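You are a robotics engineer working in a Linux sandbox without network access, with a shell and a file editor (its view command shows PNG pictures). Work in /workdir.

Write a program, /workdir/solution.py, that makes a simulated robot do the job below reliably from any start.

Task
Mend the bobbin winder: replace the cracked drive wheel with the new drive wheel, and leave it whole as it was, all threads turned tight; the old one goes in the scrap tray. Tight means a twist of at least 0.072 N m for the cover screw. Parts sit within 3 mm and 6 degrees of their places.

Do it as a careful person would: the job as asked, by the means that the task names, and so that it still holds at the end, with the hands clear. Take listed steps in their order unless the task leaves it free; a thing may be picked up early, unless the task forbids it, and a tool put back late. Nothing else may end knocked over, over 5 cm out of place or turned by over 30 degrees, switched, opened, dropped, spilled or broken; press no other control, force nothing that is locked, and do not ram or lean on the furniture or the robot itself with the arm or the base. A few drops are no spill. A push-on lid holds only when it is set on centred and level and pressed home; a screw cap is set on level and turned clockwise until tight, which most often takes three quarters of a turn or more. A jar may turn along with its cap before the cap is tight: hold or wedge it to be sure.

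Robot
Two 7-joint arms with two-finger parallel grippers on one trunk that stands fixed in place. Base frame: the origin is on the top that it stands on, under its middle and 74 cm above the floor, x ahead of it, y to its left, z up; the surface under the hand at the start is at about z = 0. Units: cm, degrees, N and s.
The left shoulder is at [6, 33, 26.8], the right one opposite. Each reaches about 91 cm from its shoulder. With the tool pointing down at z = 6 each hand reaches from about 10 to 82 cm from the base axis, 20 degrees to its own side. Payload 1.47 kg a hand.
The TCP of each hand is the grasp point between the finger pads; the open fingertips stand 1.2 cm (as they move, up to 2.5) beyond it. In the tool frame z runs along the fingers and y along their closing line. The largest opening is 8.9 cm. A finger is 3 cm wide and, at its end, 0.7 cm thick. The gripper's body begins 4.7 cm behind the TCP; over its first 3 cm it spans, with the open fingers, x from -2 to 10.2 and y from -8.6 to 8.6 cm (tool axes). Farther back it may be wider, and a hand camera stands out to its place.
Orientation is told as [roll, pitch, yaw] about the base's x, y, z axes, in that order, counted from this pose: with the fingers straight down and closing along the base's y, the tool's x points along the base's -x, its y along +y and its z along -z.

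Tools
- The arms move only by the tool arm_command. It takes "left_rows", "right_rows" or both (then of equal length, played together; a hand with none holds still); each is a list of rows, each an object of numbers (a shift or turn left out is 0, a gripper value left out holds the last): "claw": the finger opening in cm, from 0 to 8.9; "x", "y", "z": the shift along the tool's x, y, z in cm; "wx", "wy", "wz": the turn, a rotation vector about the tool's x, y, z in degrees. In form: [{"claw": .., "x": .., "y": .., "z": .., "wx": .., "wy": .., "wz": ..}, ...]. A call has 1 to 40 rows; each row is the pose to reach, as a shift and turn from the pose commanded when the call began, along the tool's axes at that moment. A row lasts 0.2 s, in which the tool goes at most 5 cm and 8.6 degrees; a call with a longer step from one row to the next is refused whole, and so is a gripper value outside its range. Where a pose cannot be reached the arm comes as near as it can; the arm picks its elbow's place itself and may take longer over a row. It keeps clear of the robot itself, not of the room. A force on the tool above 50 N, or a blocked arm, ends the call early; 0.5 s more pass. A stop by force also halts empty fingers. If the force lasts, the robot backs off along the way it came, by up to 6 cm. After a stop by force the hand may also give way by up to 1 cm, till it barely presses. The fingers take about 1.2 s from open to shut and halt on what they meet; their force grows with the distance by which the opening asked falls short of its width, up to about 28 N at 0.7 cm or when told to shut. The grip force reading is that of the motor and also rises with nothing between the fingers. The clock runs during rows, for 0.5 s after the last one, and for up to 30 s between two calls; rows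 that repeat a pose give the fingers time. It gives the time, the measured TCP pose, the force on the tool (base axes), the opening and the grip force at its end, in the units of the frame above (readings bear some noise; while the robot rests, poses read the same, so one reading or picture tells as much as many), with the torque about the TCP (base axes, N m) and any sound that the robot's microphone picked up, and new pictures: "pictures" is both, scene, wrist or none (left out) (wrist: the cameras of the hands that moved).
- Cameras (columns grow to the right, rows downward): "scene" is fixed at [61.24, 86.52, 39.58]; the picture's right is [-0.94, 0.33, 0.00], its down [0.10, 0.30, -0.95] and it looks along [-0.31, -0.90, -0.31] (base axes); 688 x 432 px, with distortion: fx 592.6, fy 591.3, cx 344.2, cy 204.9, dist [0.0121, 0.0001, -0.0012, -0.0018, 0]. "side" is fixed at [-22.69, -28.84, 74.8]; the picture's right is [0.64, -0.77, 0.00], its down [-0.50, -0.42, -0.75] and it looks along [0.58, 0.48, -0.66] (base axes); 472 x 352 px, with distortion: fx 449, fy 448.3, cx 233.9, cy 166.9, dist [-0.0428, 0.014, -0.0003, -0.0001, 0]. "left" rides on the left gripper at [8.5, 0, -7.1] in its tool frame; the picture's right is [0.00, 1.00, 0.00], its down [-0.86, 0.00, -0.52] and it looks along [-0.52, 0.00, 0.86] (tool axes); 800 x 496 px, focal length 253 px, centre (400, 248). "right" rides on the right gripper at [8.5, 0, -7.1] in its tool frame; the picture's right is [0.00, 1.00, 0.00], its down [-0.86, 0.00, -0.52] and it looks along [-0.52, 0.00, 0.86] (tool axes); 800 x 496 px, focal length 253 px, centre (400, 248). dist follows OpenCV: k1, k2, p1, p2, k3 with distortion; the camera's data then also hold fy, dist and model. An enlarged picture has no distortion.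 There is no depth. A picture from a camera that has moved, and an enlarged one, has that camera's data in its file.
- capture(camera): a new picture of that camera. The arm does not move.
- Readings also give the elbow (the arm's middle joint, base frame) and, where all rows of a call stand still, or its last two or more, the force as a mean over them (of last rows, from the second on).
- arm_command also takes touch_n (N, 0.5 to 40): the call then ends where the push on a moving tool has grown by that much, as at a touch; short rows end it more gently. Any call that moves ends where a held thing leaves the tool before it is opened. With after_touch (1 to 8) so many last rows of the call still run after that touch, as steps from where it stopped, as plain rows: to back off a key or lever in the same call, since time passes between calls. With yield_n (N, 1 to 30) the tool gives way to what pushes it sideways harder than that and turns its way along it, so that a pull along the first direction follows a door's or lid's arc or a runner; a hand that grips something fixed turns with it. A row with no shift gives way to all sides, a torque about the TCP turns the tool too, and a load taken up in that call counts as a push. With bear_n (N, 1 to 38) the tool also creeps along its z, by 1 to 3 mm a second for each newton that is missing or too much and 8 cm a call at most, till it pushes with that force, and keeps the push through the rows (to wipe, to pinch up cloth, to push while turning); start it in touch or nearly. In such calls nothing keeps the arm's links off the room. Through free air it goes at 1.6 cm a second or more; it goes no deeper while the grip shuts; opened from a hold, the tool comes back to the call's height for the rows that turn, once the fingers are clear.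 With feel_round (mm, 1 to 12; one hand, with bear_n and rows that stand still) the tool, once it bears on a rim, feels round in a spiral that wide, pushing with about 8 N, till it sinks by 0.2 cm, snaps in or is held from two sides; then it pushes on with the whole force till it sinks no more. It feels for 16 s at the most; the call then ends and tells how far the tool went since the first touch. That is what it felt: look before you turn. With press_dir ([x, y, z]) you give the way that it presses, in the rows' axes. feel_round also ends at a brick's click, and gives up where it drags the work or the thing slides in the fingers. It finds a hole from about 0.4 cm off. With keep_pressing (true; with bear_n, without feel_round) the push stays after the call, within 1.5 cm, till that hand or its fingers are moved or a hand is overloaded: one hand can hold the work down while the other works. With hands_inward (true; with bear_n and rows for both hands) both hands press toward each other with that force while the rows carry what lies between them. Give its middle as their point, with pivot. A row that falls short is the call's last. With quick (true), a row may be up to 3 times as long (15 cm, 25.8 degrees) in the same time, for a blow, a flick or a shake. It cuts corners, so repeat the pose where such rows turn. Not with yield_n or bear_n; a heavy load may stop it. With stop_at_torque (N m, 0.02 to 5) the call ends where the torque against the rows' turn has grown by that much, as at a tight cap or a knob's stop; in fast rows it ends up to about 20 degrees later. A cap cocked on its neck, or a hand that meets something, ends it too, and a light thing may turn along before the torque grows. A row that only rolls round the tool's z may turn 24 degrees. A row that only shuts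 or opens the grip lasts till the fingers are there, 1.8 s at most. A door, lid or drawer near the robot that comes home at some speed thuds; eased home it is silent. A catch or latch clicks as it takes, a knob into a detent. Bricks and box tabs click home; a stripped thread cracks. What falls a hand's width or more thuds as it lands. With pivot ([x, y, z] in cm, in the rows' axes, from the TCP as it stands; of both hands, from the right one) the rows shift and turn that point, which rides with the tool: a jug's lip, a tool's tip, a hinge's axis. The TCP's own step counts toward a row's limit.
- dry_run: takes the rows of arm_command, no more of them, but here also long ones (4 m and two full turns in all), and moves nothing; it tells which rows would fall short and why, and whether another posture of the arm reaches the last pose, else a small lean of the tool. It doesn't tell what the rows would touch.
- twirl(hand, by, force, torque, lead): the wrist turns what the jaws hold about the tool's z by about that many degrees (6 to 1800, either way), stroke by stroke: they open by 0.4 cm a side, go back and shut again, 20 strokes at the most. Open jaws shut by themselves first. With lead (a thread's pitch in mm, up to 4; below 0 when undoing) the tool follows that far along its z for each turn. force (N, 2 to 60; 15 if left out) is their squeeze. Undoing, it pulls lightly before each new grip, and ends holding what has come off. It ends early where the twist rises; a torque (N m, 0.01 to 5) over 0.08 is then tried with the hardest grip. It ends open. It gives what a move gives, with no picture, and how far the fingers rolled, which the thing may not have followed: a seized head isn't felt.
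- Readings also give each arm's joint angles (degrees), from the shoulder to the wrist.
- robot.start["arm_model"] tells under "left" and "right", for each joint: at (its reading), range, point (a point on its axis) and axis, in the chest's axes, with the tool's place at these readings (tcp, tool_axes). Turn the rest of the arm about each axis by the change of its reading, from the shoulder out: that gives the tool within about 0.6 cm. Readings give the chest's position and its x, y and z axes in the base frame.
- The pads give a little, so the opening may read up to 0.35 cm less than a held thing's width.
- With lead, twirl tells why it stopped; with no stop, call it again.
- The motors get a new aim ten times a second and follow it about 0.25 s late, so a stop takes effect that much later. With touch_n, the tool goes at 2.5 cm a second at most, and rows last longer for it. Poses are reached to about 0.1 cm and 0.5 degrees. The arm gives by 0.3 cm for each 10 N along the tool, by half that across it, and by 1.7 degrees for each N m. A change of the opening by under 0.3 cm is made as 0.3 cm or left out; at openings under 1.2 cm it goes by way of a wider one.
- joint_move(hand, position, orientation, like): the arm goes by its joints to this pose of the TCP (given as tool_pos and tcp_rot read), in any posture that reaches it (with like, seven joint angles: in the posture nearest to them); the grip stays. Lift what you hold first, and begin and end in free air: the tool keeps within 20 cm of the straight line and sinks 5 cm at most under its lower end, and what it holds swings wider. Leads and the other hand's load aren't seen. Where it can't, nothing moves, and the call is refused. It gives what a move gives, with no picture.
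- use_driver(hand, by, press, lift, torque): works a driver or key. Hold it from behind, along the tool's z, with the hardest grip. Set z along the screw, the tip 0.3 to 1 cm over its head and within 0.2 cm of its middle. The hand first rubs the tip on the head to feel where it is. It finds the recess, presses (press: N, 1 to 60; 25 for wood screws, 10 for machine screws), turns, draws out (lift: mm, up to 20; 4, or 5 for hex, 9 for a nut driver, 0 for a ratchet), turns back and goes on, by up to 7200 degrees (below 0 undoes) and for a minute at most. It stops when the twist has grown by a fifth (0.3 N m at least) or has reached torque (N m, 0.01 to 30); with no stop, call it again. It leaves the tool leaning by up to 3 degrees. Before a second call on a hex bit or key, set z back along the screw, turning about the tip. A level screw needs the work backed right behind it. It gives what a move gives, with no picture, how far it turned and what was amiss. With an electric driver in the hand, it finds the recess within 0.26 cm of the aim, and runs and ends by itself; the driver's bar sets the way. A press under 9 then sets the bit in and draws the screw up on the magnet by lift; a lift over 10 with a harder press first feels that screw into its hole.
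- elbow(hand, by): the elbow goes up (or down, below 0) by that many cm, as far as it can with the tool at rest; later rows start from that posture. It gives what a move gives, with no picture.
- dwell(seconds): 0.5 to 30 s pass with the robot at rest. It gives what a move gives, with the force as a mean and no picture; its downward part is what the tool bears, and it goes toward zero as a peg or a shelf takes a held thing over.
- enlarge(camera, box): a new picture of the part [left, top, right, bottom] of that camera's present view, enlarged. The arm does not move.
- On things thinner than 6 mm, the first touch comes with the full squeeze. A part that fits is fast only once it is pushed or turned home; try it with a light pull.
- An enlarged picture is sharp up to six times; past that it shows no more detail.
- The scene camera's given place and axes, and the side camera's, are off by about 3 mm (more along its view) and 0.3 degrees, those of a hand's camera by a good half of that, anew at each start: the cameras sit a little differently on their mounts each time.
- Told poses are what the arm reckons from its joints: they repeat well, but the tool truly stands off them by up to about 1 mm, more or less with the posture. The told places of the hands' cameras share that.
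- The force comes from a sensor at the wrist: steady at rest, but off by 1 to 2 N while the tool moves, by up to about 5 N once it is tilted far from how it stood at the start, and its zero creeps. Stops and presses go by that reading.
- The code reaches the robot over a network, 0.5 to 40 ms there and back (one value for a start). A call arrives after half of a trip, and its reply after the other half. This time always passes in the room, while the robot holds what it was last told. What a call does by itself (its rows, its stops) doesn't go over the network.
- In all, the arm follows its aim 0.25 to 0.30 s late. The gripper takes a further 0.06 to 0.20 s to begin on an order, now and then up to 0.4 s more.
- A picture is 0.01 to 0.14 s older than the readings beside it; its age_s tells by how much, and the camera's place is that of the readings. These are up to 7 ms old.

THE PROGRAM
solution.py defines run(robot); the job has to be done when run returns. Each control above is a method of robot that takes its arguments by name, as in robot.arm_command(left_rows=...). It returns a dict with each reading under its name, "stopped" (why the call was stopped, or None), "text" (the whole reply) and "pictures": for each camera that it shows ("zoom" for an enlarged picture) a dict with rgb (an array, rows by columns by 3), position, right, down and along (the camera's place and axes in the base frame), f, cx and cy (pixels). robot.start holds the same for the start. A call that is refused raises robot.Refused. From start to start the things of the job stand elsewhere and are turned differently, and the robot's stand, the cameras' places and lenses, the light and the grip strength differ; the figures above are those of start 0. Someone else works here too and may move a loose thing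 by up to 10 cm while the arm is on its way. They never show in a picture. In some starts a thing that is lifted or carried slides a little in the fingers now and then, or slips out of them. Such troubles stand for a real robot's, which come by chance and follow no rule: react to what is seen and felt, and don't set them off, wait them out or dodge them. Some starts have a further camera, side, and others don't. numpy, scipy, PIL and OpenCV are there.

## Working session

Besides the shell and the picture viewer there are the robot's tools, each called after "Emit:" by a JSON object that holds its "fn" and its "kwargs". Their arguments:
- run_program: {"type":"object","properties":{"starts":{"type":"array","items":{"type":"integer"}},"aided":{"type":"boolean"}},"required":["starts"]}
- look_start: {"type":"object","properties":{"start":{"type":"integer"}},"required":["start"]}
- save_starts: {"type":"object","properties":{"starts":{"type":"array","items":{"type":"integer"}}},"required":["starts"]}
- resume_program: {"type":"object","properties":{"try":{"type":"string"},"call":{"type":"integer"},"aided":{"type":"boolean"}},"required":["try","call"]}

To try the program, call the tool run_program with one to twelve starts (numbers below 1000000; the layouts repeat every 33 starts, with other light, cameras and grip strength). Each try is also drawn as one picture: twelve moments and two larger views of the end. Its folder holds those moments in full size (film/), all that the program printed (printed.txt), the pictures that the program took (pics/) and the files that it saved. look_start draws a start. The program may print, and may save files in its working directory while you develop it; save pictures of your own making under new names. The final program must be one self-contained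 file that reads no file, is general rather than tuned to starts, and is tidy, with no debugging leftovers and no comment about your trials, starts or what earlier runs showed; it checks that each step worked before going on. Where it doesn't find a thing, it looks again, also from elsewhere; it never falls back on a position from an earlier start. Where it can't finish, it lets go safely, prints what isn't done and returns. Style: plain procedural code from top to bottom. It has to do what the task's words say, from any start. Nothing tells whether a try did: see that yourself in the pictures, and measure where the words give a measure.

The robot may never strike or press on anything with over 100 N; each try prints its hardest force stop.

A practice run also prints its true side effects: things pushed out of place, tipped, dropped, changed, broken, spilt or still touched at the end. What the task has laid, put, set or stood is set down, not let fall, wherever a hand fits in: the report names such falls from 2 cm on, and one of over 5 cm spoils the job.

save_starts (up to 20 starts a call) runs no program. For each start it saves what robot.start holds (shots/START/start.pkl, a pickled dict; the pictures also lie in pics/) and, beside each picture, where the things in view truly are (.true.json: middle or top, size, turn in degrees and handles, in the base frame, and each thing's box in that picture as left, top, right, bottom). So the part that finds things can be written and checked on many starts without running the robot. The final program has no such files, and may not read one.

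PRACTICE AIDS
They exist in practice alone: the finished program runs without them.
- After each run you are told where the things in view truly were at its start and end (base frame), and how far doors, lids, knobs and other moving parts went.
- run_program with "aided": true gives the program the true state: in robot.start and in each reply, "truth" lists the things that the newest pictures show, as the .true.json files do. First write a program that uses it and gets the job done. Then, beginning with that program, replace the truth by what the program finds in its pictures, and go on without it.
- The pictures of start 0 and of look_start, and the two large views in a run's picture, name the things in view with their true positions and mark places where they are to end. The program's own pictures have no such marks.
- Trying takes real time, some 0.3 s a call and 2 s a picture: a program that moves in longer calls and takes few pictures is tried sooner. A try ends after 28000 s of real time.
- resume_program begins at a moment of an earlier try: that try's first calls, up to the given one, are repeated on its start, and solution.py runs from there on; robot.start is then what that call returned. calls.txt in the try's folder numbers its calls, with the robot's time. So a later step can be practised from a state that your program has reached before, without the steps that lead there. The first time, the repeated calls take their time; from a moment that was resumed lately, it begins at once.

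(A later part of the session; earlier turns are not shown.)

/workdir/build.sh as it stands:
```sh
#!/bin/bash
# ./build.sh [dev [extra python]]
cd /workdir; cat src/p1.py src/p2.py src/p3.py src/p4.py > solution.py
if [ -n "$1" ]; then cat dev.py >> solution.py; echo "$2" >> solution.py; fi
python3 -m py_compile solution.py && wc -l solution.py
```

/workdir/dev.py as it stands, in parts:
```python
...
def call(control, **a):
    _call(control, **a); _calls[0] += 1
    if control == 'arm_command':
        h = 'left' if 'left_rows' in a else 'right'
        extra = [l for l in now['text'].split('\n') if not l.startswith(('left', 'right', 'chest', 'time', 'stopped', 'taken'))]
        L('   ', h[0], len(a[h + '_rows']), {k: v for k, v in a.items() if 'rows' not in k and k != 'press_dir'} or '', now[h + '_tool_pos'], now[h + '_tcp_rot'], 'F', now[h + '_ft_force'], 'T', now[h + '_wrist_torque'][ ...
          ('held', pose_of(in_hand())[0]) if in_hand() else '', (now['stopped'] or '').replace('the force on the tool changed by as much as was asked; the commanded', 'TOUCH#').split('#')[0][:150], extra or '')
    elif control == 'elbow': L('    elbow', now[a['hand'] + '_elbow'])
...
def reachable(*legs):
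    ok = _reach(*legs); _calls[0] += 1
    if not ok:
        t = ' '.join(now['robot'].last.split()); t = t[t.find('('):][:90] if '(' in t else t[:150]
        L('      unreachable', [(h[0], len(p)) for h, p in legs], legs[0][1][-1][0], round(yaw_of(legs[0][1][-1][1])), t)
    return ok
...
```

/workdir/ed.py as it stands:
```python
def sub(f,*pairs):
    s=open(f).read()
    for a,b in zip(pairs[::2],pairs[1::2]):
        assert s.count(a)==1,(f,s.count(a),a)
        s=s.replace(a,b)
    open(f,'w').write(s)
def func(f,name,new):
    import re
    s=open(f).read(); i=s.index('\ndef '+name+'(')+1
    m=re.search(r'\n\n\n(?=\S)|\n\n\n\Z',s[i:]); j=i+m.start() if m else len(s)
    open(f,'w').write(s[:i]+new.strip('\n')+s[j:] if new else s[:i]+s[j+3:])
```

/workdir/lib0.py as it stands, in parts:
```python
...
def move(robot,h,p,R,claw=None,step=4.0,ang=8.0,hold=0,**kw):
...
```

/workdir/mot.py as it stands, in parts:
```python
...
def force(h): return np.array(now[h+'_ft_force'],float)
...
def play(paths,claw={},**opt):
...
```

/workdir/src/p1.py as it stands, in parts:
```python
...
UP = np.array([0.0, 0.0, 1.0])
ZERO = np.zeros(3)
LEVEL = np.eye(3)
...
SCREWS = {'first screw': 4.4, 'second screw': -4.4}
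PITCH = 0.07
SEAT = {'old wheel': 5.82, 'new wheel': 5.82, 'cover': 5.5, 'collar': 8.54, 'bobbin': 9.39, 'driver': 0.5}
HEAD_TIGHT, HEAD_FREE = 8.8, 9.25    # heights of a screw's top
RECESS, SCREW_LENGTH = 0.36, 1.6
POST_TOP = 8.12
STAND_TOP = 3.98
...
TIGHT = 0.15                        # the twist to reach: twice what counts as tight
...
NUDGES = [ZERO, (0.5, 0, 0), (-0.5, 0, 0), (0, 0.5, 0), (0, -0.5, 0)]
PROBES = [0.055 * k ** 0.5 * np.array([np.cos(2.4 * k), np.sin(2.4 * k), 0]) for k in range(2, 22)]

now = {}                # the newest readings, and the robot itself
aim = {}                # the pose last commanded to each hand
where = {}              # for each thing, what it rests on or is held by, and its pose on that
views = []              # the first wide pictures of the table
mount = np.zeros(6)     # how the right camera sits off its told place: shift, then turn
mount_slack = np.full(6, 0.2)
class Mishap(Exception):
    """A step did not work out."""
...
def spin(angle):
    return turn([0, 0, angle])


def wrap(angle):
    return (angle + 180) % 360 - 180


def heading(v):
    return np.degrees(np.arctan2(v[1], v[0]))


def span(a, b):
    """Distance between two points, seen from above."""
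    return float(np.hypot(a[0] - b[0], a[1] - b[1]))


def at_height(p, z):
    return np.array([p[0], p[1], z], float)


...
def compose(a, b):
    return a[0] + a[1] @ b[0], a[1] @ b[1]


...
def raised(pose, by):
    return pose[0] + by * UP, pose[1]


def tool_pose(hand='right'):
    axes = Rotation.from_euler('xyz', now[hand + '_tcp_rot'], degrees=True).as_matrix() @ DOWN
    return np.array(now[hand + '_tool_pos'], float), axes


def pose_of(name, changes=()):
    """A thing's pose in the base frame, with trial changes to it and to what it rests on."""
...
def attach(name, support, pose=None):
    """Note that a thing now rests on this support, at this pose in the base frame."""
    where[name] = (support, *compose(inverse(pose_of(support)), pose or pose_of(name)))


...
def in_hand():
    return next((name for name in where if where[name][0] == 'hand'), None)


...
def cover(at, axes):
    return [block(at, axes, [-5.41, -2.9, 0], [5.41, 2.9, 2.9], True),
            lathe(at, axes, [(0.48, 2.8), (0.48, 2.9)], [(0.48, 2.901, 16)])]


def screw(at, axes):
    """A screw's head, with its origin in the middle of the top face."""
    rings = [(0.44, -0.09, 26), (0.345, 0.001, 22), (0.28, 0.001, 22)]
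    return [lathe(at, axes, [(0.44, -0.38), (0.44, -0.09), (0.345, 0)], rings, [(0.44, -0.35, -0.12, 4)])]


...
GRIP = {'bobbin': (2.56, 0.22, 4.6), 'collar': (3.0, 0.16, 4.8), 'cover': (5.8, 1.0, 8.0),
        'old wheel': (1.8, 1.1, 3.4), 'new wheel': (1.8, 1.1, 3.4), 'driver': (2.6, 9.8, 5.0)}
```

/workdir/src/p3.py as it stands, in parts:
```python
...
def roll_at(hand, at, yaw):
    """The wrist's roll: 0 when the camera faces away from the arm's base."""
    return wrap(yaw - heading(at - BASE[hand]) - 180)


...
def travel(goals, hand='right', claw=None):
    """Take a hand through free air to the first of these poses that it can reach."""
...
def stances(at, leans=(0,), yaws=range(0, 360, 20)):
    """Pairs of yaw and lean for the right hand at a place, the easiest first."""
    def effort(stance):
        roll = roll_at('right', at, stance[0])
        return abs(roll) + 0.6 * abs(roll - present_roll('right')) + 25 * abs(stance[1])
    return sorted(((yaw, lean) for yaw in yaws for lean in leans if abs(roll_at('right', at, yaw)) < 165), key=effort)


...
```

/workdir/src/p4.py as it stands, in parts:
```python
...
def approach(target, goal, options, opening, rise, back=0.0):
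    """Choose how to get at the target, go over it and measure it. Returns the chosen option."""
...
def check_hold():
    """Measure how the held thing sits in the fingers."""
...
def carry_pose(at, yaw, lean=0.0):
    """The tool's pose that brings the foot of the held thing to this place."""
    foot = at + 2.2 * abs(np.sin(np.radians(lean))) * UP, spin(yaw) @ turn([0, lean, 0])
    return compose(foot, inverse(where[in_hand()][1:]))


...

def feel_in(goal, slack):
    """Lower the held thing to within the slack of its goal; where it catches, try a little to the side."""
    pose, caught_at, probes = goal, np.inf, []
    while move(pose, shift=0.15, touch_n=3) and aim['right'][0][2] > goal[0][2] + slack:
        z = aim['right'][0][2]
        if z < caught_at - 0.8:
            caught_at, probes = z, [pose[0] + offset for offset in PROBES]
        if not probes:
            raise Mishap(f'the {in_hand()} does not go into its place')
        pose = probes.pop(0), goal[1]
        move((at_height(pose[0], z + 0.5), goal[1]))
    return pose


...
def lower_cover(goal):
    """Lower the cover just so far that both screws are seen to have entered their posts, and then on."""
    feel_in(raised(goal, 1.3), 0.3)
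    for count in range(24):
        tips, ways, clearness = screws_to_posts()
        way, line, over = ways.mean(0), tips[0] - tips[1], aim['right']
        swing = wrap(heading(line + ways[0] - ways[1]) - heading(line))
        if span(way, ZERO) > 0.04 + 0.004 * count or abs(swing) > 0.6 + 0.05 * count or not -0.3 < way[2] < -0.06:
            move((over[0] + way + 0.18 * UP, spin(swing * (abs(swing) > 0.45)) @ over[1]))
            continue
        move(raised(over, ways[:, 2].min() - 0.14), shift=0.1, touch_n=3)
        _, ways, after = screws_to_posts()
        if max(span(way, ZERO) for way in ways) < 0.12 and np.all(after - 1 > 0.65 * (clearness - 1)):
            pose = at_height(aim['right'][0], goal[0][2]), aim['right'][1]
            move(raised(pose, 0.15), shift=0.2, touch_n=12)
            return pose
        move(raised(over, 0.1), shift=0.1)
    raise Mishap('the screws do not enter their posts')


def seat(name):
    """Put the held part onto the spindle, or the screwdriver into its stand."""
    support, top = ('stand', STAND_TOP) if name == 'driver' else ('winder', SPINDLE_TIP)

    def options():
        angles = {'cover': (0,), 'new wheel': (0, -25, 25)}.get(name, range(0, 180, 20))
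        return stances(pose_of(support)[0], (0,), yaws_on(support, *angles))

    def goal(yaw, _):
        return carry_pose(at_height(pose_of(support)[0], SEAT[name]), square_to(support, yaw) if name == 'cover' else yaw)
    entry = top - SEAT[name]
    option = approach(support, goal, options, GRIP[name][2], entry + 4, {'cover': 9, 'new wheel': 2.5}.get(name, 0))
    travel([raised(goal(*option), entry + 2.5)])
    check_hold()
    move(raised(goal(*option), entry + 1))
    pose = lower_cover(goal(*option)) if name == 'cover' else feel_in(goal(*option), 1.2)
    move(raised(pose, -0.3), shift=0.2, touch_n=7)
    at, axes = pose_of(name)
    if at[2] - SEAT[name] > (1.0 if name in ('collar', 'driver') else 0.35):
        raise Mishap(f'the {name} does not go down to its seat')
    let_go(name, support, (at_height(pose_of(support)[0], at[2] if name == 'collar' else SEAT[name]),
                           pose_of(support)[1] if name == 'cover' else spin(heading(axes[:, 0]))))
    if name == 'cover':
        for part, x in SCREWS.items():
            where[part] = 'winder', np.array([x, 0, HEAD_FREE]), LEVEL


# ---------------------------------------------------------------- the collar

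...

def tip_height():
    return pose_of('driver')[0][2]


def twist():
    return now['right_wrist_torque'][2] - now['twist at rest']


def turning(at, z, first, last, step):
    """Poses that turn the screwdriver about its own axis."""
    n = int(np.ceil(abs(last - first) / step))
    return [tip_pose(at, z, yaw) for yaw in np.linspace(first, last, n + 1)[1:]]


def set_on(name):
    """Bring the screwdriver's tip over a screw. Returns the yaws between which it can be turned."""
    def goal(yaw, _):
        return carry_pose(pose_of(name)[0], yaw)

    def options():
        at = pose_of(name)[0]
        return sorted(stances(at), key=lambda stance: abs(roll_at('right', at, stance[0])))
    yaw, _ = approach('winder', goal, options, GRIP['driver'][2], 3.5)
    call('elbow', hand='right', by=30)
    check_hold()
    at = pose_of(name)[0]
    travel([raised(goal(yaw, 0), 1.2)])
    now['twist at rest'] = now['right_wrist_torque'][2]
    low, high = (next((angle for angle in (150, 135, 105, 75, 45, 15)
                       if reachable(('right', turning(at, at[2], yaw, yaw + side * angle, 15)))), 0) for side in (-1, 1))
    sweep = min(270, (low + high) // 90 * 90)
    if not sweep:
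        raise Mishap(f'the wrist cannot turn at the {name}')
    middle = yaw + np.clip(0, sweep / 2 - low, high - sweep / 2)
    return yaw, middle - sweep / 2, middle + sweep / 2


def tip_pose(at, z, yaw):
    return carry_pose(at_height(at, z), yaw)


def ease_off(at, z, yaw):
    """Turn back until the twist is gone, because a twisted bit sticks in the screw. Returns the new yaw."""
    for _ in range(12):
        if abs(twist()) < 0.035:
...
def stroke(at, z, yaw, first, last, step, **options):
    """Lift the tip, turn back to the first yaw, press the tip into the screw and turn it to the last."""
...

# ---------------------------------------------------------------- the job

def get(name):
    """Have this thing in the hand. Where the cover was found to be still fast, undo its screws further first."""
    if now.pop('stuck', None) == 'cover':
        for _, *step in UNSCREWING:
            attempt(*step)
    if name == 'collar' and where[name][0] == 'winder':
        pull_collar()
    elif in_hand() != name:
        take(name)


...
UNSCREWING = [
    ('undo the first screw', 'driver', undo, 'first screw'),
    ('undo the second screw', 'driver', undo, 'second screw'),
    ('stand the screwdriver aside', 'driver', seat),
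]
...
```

```bash
cd /workdir && cp -r src src_028 && cat > e1.py <<'EOF'
from ed import *
f='src/p4.py'
s=open(f).read()
i=s.index('def tip_height():'); j=s.index('# ---------------------------------------------------------------- the job')
s=s[:i]+'''def twist():
    return now['right_wrist_torque'][2] - bit['twist at rest']


def tip_pose(rise, yaw):
    return carry_pose(bit['at'] + rise * UP, yaw)


def turning(rise, last, step=23):
    """Poses that turn the screwdriver about its own axis, on to this yaw."""
    n = int(np.ceil(abs(last - bit['yaw']) / step))
    return [tip_pose(rise, yaw) for yaw in np.linspace(bit['yaw'], last, n + 1)[1:]]


def turn_bit(by, **options):
    """Turn the screwdriver while it is pressed into the screw. Returns why it was stopped, if it was."""
    middle = bit['yaw'] + by / 2
    stopped = play('right', turning(-PRESS, bit['yaw'] + by), quick=True, **options)
    bit['yaw'] = middle + wrap(heading(pose_of('driver')[1][:, 0]) - middle) if stopped else bit['yaw'] + by
    return stopped


def in_recess():
    return abs(pose_of('driver')[0][2] - bit['at'][2]) < 0.18


def follow_tip():
    """The tip is in the recess: correct by that where the screw is, and how the screwdriver is held."""
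    tip, axes = pose_of('driver')
    back = spin(bit['yaw of the picture'] - bit['yaw'])
    slip = (bit['at'] - tip) @ (LEVEL - back) / (3 - 2 * back[0, 0])
    attach('driver', 'hand', (tip + slip, axes))
    bit['at'] = at_height(bit['at'] + back @ slip, tip[2])


def way_out():
    """Turn back until the twist is gone, since a twisted tip sticks. Returns poses that lift it out gently."""
    for _ in range(12):
        if abs(twist()) > 0.035:
            turn_bit(3 * np.sign(twist()))
    return [tip_pose(rise, bit['yaw']) for rise in (-0.1, 0.05, 0.2, 0.35, 0.5, LIFT)]


def set_on(name):
    """Bring the screwdriver's tip over a screw. Returns the yaws between which it can be turned."""
    def goal(yaw, _):
        return carry_pose(pose_of(name)[0], yaw)

    def options():
        at = pose_of(name)[0]
        return sorted(stances(at), key=lambda stance: abs(roll_at('right', at, stance[0])))
    yaw, _ = approach('winder', goal, options, GRIP['driver'][2], 3.5)
    call('elbow', hand='right', by=30)
    check_hold()
    travel([raised(goal(yaw, 0), 1.2)])
    bit.update({'at': pose_of(name)[0] - RECESS * UP, 'yaw': yaw, 'yaw of the picture': yaw,
                'twist at rest': now['right_wrist_torque'][2]})
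    low, high = (next((angle for angle in (150, 135, 105, 75, 45, 15)
                       if reachable(('right', turning(RECESS, yaw + side * angle, 15)))), 0) for side in (-1, 1))
    sweep = min(270, (low + high) // 90 * 90)
    if not sweep:
        raise Mishap(f'the wrist cannot turn at the {name}')
    middle = yaw + np.clip(0, sweep / 2 - low, high - sweep / 2)
    return middle - sweep / 2, middle + sweep / 2


def strokes(name, way):
    """Press the tip into a screw, stroke after stroke. Yields the yaw to which it can be turned each time."""
    low, high = set_on(name)
    first, last = (low, high)[::way]
    start, lift, misses = np.clip(bit['yaw'] - 45 * way, low, high), [], 0
    for _ in range(int(2 * THREAD / (high - low))):
        if play('right', lift + turning(LIFT, start) + [tip_pose(0.2, start), tip_pose(-PRESS, start)], quick=True):
            raise Mishap('the screwdriver caught on something')
        bit['yaw'] = start
        yield last
        misses = 0 if in_recess() else misses + 1
        if misses == 2:
            break
        if not misses:
            follow_tip()
        start, lift = first, way_out()
    draw_out(name)
    raise Mishap(f'the screwdriver does not drive the {name}')


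def draw_out(name):
    """Take the screwdriver off a screw. Returns whether the screw's head is up, going by where the tip was."""
    pressed = tool_pose()
    play('right', way_out())
    if force()[2] < -5 or move(raised(aim['right'], 3.0), shift=0.5, touch_n=6):
        raise Mishap(f'the screwdriver sticks in the {name}')
    check_hold()
    top = compose(pressed, where['driver'][1:])[0][2] + RECESS - pose_of('winder')[0][2]
    is_up = top > (HEAD_TIGHT + HEAD_FREE) / 2
    where[name] = 'winder', np.array([SCREWS[name], 0, HEAD_FREE if is_up else HEAD_TIGHT]), LEVEL
    return is_up


def undo(name):
    """Turn a screw out of its thread, and leave it standing in the cover."""
    for last in strokes(name, 1):
        while bit['yaw'] < last:
            driving = in_recess()
            by = min(last - bit['yaw'], 360 if driving else 90)
            if turn_bit(by):
                raise Mishap(f'the hand was stopped while it turned the {name}')
            unwound[name] += by * (driving and in_recess())
        if unwound[name] > THREAD + 60:
            break
    if not draw_out(name):
        unwound[name] = THREAD / 2
        raise Mishap(f'the {name} has not come out')


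def tighten(name):
    """Turn a screw in, and then on in small steps until it is tight."""
    for last in strokes(name, -1):
        while bit['yaw'] > last and twist() < TIGHT:
            by = min(bit['yaw'] - last, 4 if twist() > 0.06 else max(12, unwound[name] - 150))
            unwound[name] -= by
            if turn_bit(-by, **(dict(stop_at_torque=0.25) if by > 12 else {})):
                if by <= 12:
                    raise Mishap(f'the hand was stopped while it turned the {name}')
                unwound[name] = 0
        if twist() >= TIGHT:
            break
    if draw_out(name):
        raise Mishap(f'the {name} has jammed before it is down')


'''+s[j:]
open(f,'w').write(s)
func(f,'feel_in','''
def feel_in(goal, slack):
    """Lower the held thing to within the slack of its goal; where it catches, feel round for the way on."""
    for _ in range(3):
        move((at_height(aim['right'][0], goal[0][2] - 0.3), goal[1]), shift=0.2, touch_n=4)
        if tool_pose()[0][2] > goal[0][2] + slack:
            play('right', [aim['right']] * 4, bear_n=9, feel_round=3)
        if tool_pose()[0][2] < goal[0][2] + slack:
            return
    raise Mishap(f'the {in_hand()} does not go into its place')
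''')
sub(f,"""    feel_in(raised(goal, 1.3), 0.3)
""","""    if move(raised(goal, 1.3), shift=0.2, touch_n=4) and aim['right'][0][2] > goal[0][2] + 1.6:
        raise Mishap('the cover catches on its way down')
""",
"max(span(way, ZERO) for way in ways) < 0.12 and","max(span(way, ZERO) for way in ways) < 0.15 and",
"""            move(raised(pose, 0.15), shift=0.2, touch_n=12)
            return pose
""","""            move(raised(pose, 0.15), shift=0.2, touch_n=12)
            move(raised(pose, -0.3), shift=0.2, touch_n=7)
            return
""",
"""    pose = lower_cover(goal(*option)) if name == 'cover' else feel_in(goal(*option), 1.2)
    move(raised(pose, -0.3), shift=0.2, touch_n=7)
    at, axes = pose_of(name)
    if at[2] - SEAT[name] > (1.0 if name in ('collar', 'driver') else 0.35):
""","""    slack = 1.0 if name in ('collar', 'driver') else 0.35
    if name == 'cover':
        lower_cover(goal(*option))
    else:
        feel_in(goal(*option), slack)
    at, axes = pose_of(name)
    if at[2] - SEAT[name] > slack:
""",
"""            where[part] = 'winder', np.array([x, 0, HEAD_FREE]), LEVEL

""","""            where[part] = 'winder', np.array([x, 0, HEAD_FREE]), LEVEL
            unwound[part] = THREAD

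""",
"""        for _, *step in UNSCREWING:
""","""        unwound.update(dict.fromkeys(SCREWS, 0.75 * THREAD))
        for _, *step in UNSCREWING:
""")
sub(f,"""        if tool_pose()[0][2] < goal[0][2] + slack:
            return
    raise Mishap(f'the {in_hand()} does not go into its place')
""","""        if tool_pose()[0][2] < goal[0][2] + slack:
            return
""")
f='src/p1.py'
sub(f,"PITCH = 0.07\n","THREAD = 6 * 360\n",
"RECESS, SCREW_LENGTH = 0.36, 1.6\n","RECESS, SCREW_LENGTH = 0.32, 1.6\nPRESS, LIFT = 0.33, 0.62            # how far the tip is aimed under a recess's floor, and over it between strokes\n",
"PROBES = [0.055 * k ** 0.5 * np.array([np.cos(2.4 * k), np.sin(2.4 * k), 0]) for k in range(2, 22)]\n","",
"mount = np.zeros(6) ","bit = {}                # where the screwdriver's tip works, and how it is turned\nunwound = dict.fromkeys(SCREWS, 0)      # how far each screw is turned out, at least\nmount = np.zeros(6) ")
EOF
python3 e1.py && ./build.sh dev "STOP_AT=0" && grep -n "draw_out\|truth" runs/028_start8/log.txt | head -3; for r in 028_start8 028_start50; do grep -B3 -E 'fit .*_driver' runs/$r/log.txt | grep -E "r (14|1|36) |_driver" | cut -c1-12,60-260 | sed -E 's/.*(F \[[^]]*\]).*array/\1/' | tail -14; done
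```

```text
1505 solution.py
183: 293.0 #202    truth [('in winder', [34.6, -17.0, 5.5], -3.0, 0), ('ive wheel', [38.2, -45.8, 1.1], 40.0, 0), ('eel cover', [31.6, -16.9, 7.0], -3.0, 0), ('bobbin', [33.6, -1.8, 0.6], 17.0, 0), ('ver screw', [27.2, -16.7, 8.5], 149.0, 0), ('ver screw', [36.0, -17.1, 8.5], 164.0, 0), ('in collar', [33.7, -31.8, 0.5], 18.0, 0), ('rewdriver', [51.3, -29.6, 10.7], 12.0, 0), ('leaflet', [47.0, 11.9, 13.3], -39.0, 0)]
477: 702.9 #519    truth [('in winder', [34.6, -17.0, 5.5], -3.0, 0), ('ive wheel', [31.6, -16.9, 6.9], 83.0, 0), ('eel cover', [31.6, -16.8, 6.9], -3.0, 0), ('bobbin', [33.6, -1.8, 0.6], 17.0, 0), ('ver screw', [27.2, -16.7, 8.0], 124.0, 0), ('ver screw', [36.0, -17.1, 8.0], 97.0, 0), ('in collar', [32.0, -16.8, 11.5], 56.0, 2), ('ive wheel', [16.9, -3.7, 1.5], 36.0, 0), ('rewdriver', [51.0, -29.8, 7.8], 41.0, 2), ('crap tray', [17.0, -3.7, 1.1], -58.0, 0), ('leaflet', [47.0, 11.9, 13.3], -39.0, 0)]
F [-0.2, 0.0, -0.5]([ 51.21, -29.6 ,   6.5 ]))  
 297.4 #211 ll': 0.97} ('driver', array([-0.  ,  0.03,  0.01, -0.19,  0.27,  0.  ]))
 308.1 #217 ll': 0.81} ('driver', array([ 0.02, -0.09,  0.04, -2.34,  0.84,  0.  ]))
 426.4 #330 ll': 0.98} ('driver', array([-0.04,  0.08, -0.02, -0.34, -0.03,  0.  ]))
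F [-1.1, 0.3, 3.5]([ 36.05, -16.99,   8.4 ]))  
F [-0.9, 0.1, -0.5]([ 36.02, -17.  ,   8.52]))  
 531.2 #392 ll': 0.97} ('driver', array([ 0.11, -0.02, -0.15,  0.12,  0.5 , -0.  ]))
 535.3 #398 ll': 0.93} ('driver', array([ 0.04, -0.02,  0.01,  0.08,  0.07, -0.  ]))
F [-1.8, -0.9, 6.5]([ 27.26, -16.56,   8.39]))  
F [-0.5, 0.5, -0.9]([ 27.23, -16.59,   8.45]))  
 626.1 #445 ll': 0.93} ('driver', array([-0.01, -0.08, -0.13,  0.34, -0.05, -0.  ]))
F [-0.5, 0.2, -0.9]([ 51.12, -29.6 ,   6.38]))  
 629.8 #452 ll': 0.96} ('driver', array([-0.01,  0.02, -0.02, -0.05, -0.14,  0.  ]))
 641.2 #458 ll': 0.98} ('driver', array([ 0.01,  0.09,  0.06,  1.55, -0.21, -0.  ]))
 272.8 #185 l': 1.0} ('driver', array([ 0.08, -0.04,  0.06, -0.05,  0.01,  0.  ]))
 483.9 #389 ll': 0.97} ('driver', array([ 0.  ,  0.04, -0.04, -0.02, -0.01, -0.  ]))
F [-0.2, -0.4, 4.2]([ 16.49, -19.59,   8.4 ]))  
F [-0.6, 0.2, -0.5]([ 16.46, -19.59,   8.57]))  
 589.0 #450 ll': 0.88} ('driver', array([-0.08,  0.03, -0.11, -0.02, -0.36, -0.  ]))
 589.0 #450  0.88, 'all': 0.88} ('driver', array([-0.08,  0.03, -0.11, -0.02, -0.36, -0.  ]))
 593.5 #457 ll': 0.88} ('driver', array([ 0.01,  0.  , -0.01, -0.06,  0.01, -0.  ]))
F [-1.3, -0.9, 4.9]([  8.53, -15.82,   8.41]))  
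F [-1.1, 0.3, -0.1]([  8.47, -15.87,   8.58]))  
 715.9 #538 ll': 0.93} ('driver', array([-0.08, -0.01, -0.09, -0.07, -0.55, -0.  ]))
F [-0.9, 0.4, 0.2]([ 46.56, -30.45,   6.5 ]))  
 721.9 #545 ll': 0.98} ('driver', array([-0.01,  0.01, -0.03,  0.02,  0.03,  0.  ]))
 732.0 #549 4] F [-0.9, 0.3, 0.9] T 0.01 w 5.0 el 56 J7 24   
 733.1 #551 l': 1.0} ('driver', array([ 0.05, -0.07,  0.01, -2.39,  0.66,  0.  ]))
```

Emit:
{"fn": "run_program", "kwargs": {"starts": [5,2,10,13], "aided": true}}

```text
start 5: the program ran to its end; ended at 646 s after 495 calls; force stops 0; side effects: none; picture: runs/032_start5/film.png
truly, at the start (base frame, cm): bobbin winder middle [29.6, -14.6, 5.5], turned -23.0 degrees; new drive wheel middle [12.5, -40.7, 1.1], turned 105.0 degrees; wheel cover middle [26.9, -13.5, 6.9], turned -23.0 degrees; bobbin middle [26.9, -13.5, 10.0], turned -23.0 degrees; cover screw middle [30.9, -15.2, 8.0], turned -23.0 degrees; bobbin collar middle [26.9, -13.5, 9.0], turned -23.0 degrees; scrap top [18.8, 5.2, 0.4], turned -63.0 degrees; leaflet middle [51.2, -0.8, 13.3], turned -58.0 degrees; cross screwdriver middle [44.9, -35.2, 7.8], turned -52.0 degrees; scrap tray middle [18.8, 5.2, 1.1], turned -63.0 degrees
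truly, at the end (base frame, cm): bobbin winder middle [29.7, -14.7, 5.5], turned -23.0 degrees; new drive wheel middle [26.9, -13.5, 6.9], turned -174.0 degrees; wheel cover middle [27.0, -13.5, 6.9], turned -23.0 degrees; bobbin middle [26.9, -13.5, 10.0], turned -27.0 degrees; cover screw middle [22.8, -11.8, 8.0], turned 85.0 degrees; cover screw middle [30.9, -15.2, 8.0], turned 68.0 degrees; bobbin collar middle [26.9, -13.5, 9.0], turned 5.0 degrees; cracked drive wheel middle [18.8, 5.3, 1.5], turned 36.0 degrees; scrap top [18.8, 5.2, 0.4], turned -63.0 degrees; cross screwdriver middle [44.8, -35.0, 7.8], turned -97.0 degrees; leaflet middle [51.2, -0.8, 13.3], turned -58.0 degrees; scrap tray middle [18.8, 5.2, 1.1], turned -63.0 degrees
The bobbin winder is mended.
t 645.7 cpu 38

start 2: the program ran to its end; ended at 111 s after 107 calls; force stops 0; side effects: none; picture: runs/032_start2/film.png
truly, at the start (base frame, cm): bobbin winder middle [14.2, -17.8, 5.5], turned -50.0 degrees; new drive wheel middle [24.4, -4.5, 1.1], turned -119.0 degrees; wheel cover middle [12.2, -15.5, 6.9], turned -50.0 degrees; bobbin middle [12.2, -15.5, 10.0], turned -50.0 degrees; cover screw middle [9.4, -12.2, 8.0], turned -50.0 degrees; cover screw middle [15.1, -18.9, 8.0], turned -50.0 degrees; bobbin collar middle [12.2, -15.5, 9.0], turned -50.0 degrees; scrap top [16.5, 3.5, 0.4], turned -30.0 degrees; cross screwdriver middle [49.2, -31.6, 7.8], turned -45.0 degrees; leaflet middle [49.7, 3.1, 13.3], turned -35.0 degrees; scrap tray middle [16.5, 3.5, 1.1], turned -30.0 degrees
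truly, at the end (base frame, cm): bobbin winder middle [14.2, -17.8, 5.5], turned -50.0 degrees; new drive wheel middle [24.3, -4.3, 1.1], turned -121.0 degrees; wheel cover middle [12.2, -15.6, 6.9], turned -50.0 degrees; bobbin middle [31.0, -15.2, 0.6], turned -77.0 degrees; cover screw middle [9.4, -12.2, 8.0], turned -50.0 degrees; cover screw middle [15.1, -18.9, 8.0], turned -50.0 degrees; bobbin collar middle [32.3, -27.5, 0.5], turned -17.0 degrees; scrap top [16.5, 3.5, 0.4], turned -30.0 degrees; cross screwdriver middle [32.1, -13.1, 1.2], turned 55.0 degrees; scrap tray middle [16.5, 3.5, 1.1], turned -30.0 degrees; leaflet middle [49.7, 3.1, 13.3], turned -35.0 degrees
Trying again: the driver slipped out of the fingers.
  t 105.3 step 4
^^^^^^^^^^^^^^^^^^^^^^
  File "solution.py", line 1465, in search
    ids = [_store(p, 'wide') for p in pictures]; s, pose = _search(pictures, name, *a, **k)
                                                           ~~~~~~~^^^^^^^^^^^^^^^^^^^^^^^^^
  File "solution.py", line 343, in search
    size = max(np.hypot(*np.abs(mid) + half) + far for _, _, mid, half, _, far in SIGNS[name])
                                                                                  ~~~~~^^^^^^
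KeyError: 'driver'

t 110.7 cpu 9

start 10: the program ran to its end; ended at 757 s after 691 calls; force stops 0; side effects: none; picture: runs/032_start10/film.png
truly, at the start (base frame, cm): bobbin winder middle [17.1, -19.7, 5.5], turned -49.0 degrees; new drive wheel middle [42.1, -38.2, 1.1], turned -156.0 degrees; wheel cover middle [15.1, -17.5, 6.9], turned -49.0 degrees; bobbin middle [15.1, -17.5, 10.0], turned -49.0 degrees; cover screw middle [12.2, -14.2, 8.0], turned -49.0 degrees; cover screw middle [18.0, -20.8, 8.0], turned -49.0 degrees; bobbin collar middle [15.1, -17.5, 9.0], turned -49.0 degrees; scrap top [24.1, -5.8, 0.4], turned -30.0 degrees; leaflet middle [50.7, 2.9, 13.3], turned -59.0 degrees; cross screwdriver middle [54.9, -30.6, 7.8], turned -40.0 degrees; scrap tray middle [24.1, -5.8, 1.1], turned -30.0 degrees
truly, at the end (base frame, cm): bobbin winder middle [17.0, -19.9, 5.5], turned -48.0 degrees; new drive wheel middle [15.1, -17.7, 6.9], turned 10.0 degrees; wheel cover middle [15.2, -17.7, 6.9], turned -48.0 degrees; bobbin middle [15.1, -17.7, 10.0], turned -96.0 degrees; cover screw middle [12.1, -14.4, 8.0], turned 78.0 degrees; cover screw middle [18.0, -20.9, 8.0], turned 52.0 degrees; bobbin collar middle [15.0, -17.7, 9.0], turned 69.0 degrees; cracked drive wheel middle [24.4, -6.0, 1.5], turned -96.0 degrees; scrap top [24.1, -5.8, 0.4], turned -30.0 degrees; scrap tray middle [24.1, -5.8, 1.1], turned -30.0 degrees; leaflet middle [50.7, 2.9, 13.3], turned -59.0 degrees; cross screwdriver middle [54.7, -30.9, 7.8], turned -23.0 degrees
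Trying again: the fingers did not close on the new wheel.
  t 312.8 step 9
Trying again: the new wheel slipped out of the fingers.
  t 326.7 step 9
Trying again: the cover slipped out of the fingers.
  t 373.3 step 10
Trying again: the cover does not go down to its seat.
  t 413.3 step 10
Trying again: the screwdriver does not drive the first screw.
  t 505.8 step 11
Trying again: the screwdriver does not drive the first screw.
  t 552.9 step 11
Trying again: the screwdriver does not drive the second screw.
  t 615.7 step 12
The bobbin winder is mended.
t 756.8 cpu 29

start 13: the program ran to its end; ended at 447 s after 473 calls; force stops 0; side effects: none; picture: runs/032_start13/film.png
truly, at the start (base frame, cm): bobbin winder middle [22.1, -15.9, 5.5], turned -83.0 degrees; new drive wheel middle [-0.2, -18.2, 1.1], turned -47.0 degrees; wheel cover middle [21.7, -12.9, 6.9], turned -83.0 degrees; bobbin middle [21.7, -12.9, 10.0], turned -83.0 degrees; cover screw middle [21.2, -8.5, 8.0], turned -83.0 degrees; cover screw middle [22.3, -17.3, 8.0], turned -83.0 degrees; bobbin collar middle [21.8, -12.9, 9.0], turned -83.0 degrees; scrap top [13.0, 2.7, 0.4], turned -66.0 degrees; cross screwdriver middle [25.2, -40.6, 7.8], turned -85.0 degrees; leaflet middle [45.0, -25.6, 13.3], turned -96.0 degrees; scrap tray middle [13.0, 2.7, 1.1], turned -66.0 degrees
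truly, at the end (base frame, cm): bobbin winder middle [22.1, -15.9, 5.5], turned -83.0 degrees; new drive wheel middle [-0.2, -18.2, 1.1], turned -47.0 degrees; wheel cover middle [34.2, -1.0, 2.1], turned -86.0 degrees; bobbin middle [27.9, 4.1, 0.6], turned -63.0 degrees; cover screw middle [37.4, 2.4, 0.4], turned -96.0 degrees; cover screw middle [35.6, -9.8, 0.3], turned 117.0 degrees; bobbin collar middle [31.5, -2.5, 0.5], turned 0.0 degrees; cracked drive wheel middle [21.8, -12.9, 6.9], turned -83.0 degrees; scrap top [13.0, 2.7, 0.4], turned -66.0 degrees; leaflet middle [45.0, -25.6, 13.3], turned -97.0 degrees; scrap tray middle [13.0, 2.7, 1.1], turned -66.0 degrees
Trying again: the cover slipped out of the fingers.
  t 274.9 step 7
Trying again: cannot get a good look at the cover.
  t 308.0 step 7
Trying again: cannot get a good look at the cover.
  t 341.8 step 7
Trying again: cannot get a good look at the cover.
  t 375.8 step 7
Trying again: cannot get a good look at the cover.
  t 409.6 step 7
Stopped: cannot get a good look at the cover. Not done: take the cover off; lay the cracked wheel in the scrap tray; fit the new wheel; put the cover on; tighten the first screw; tighten the second screw; put the screwdriver back; put the collar on; press the collar home; put the bobbin on.
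t 447.4 cpu 58
```

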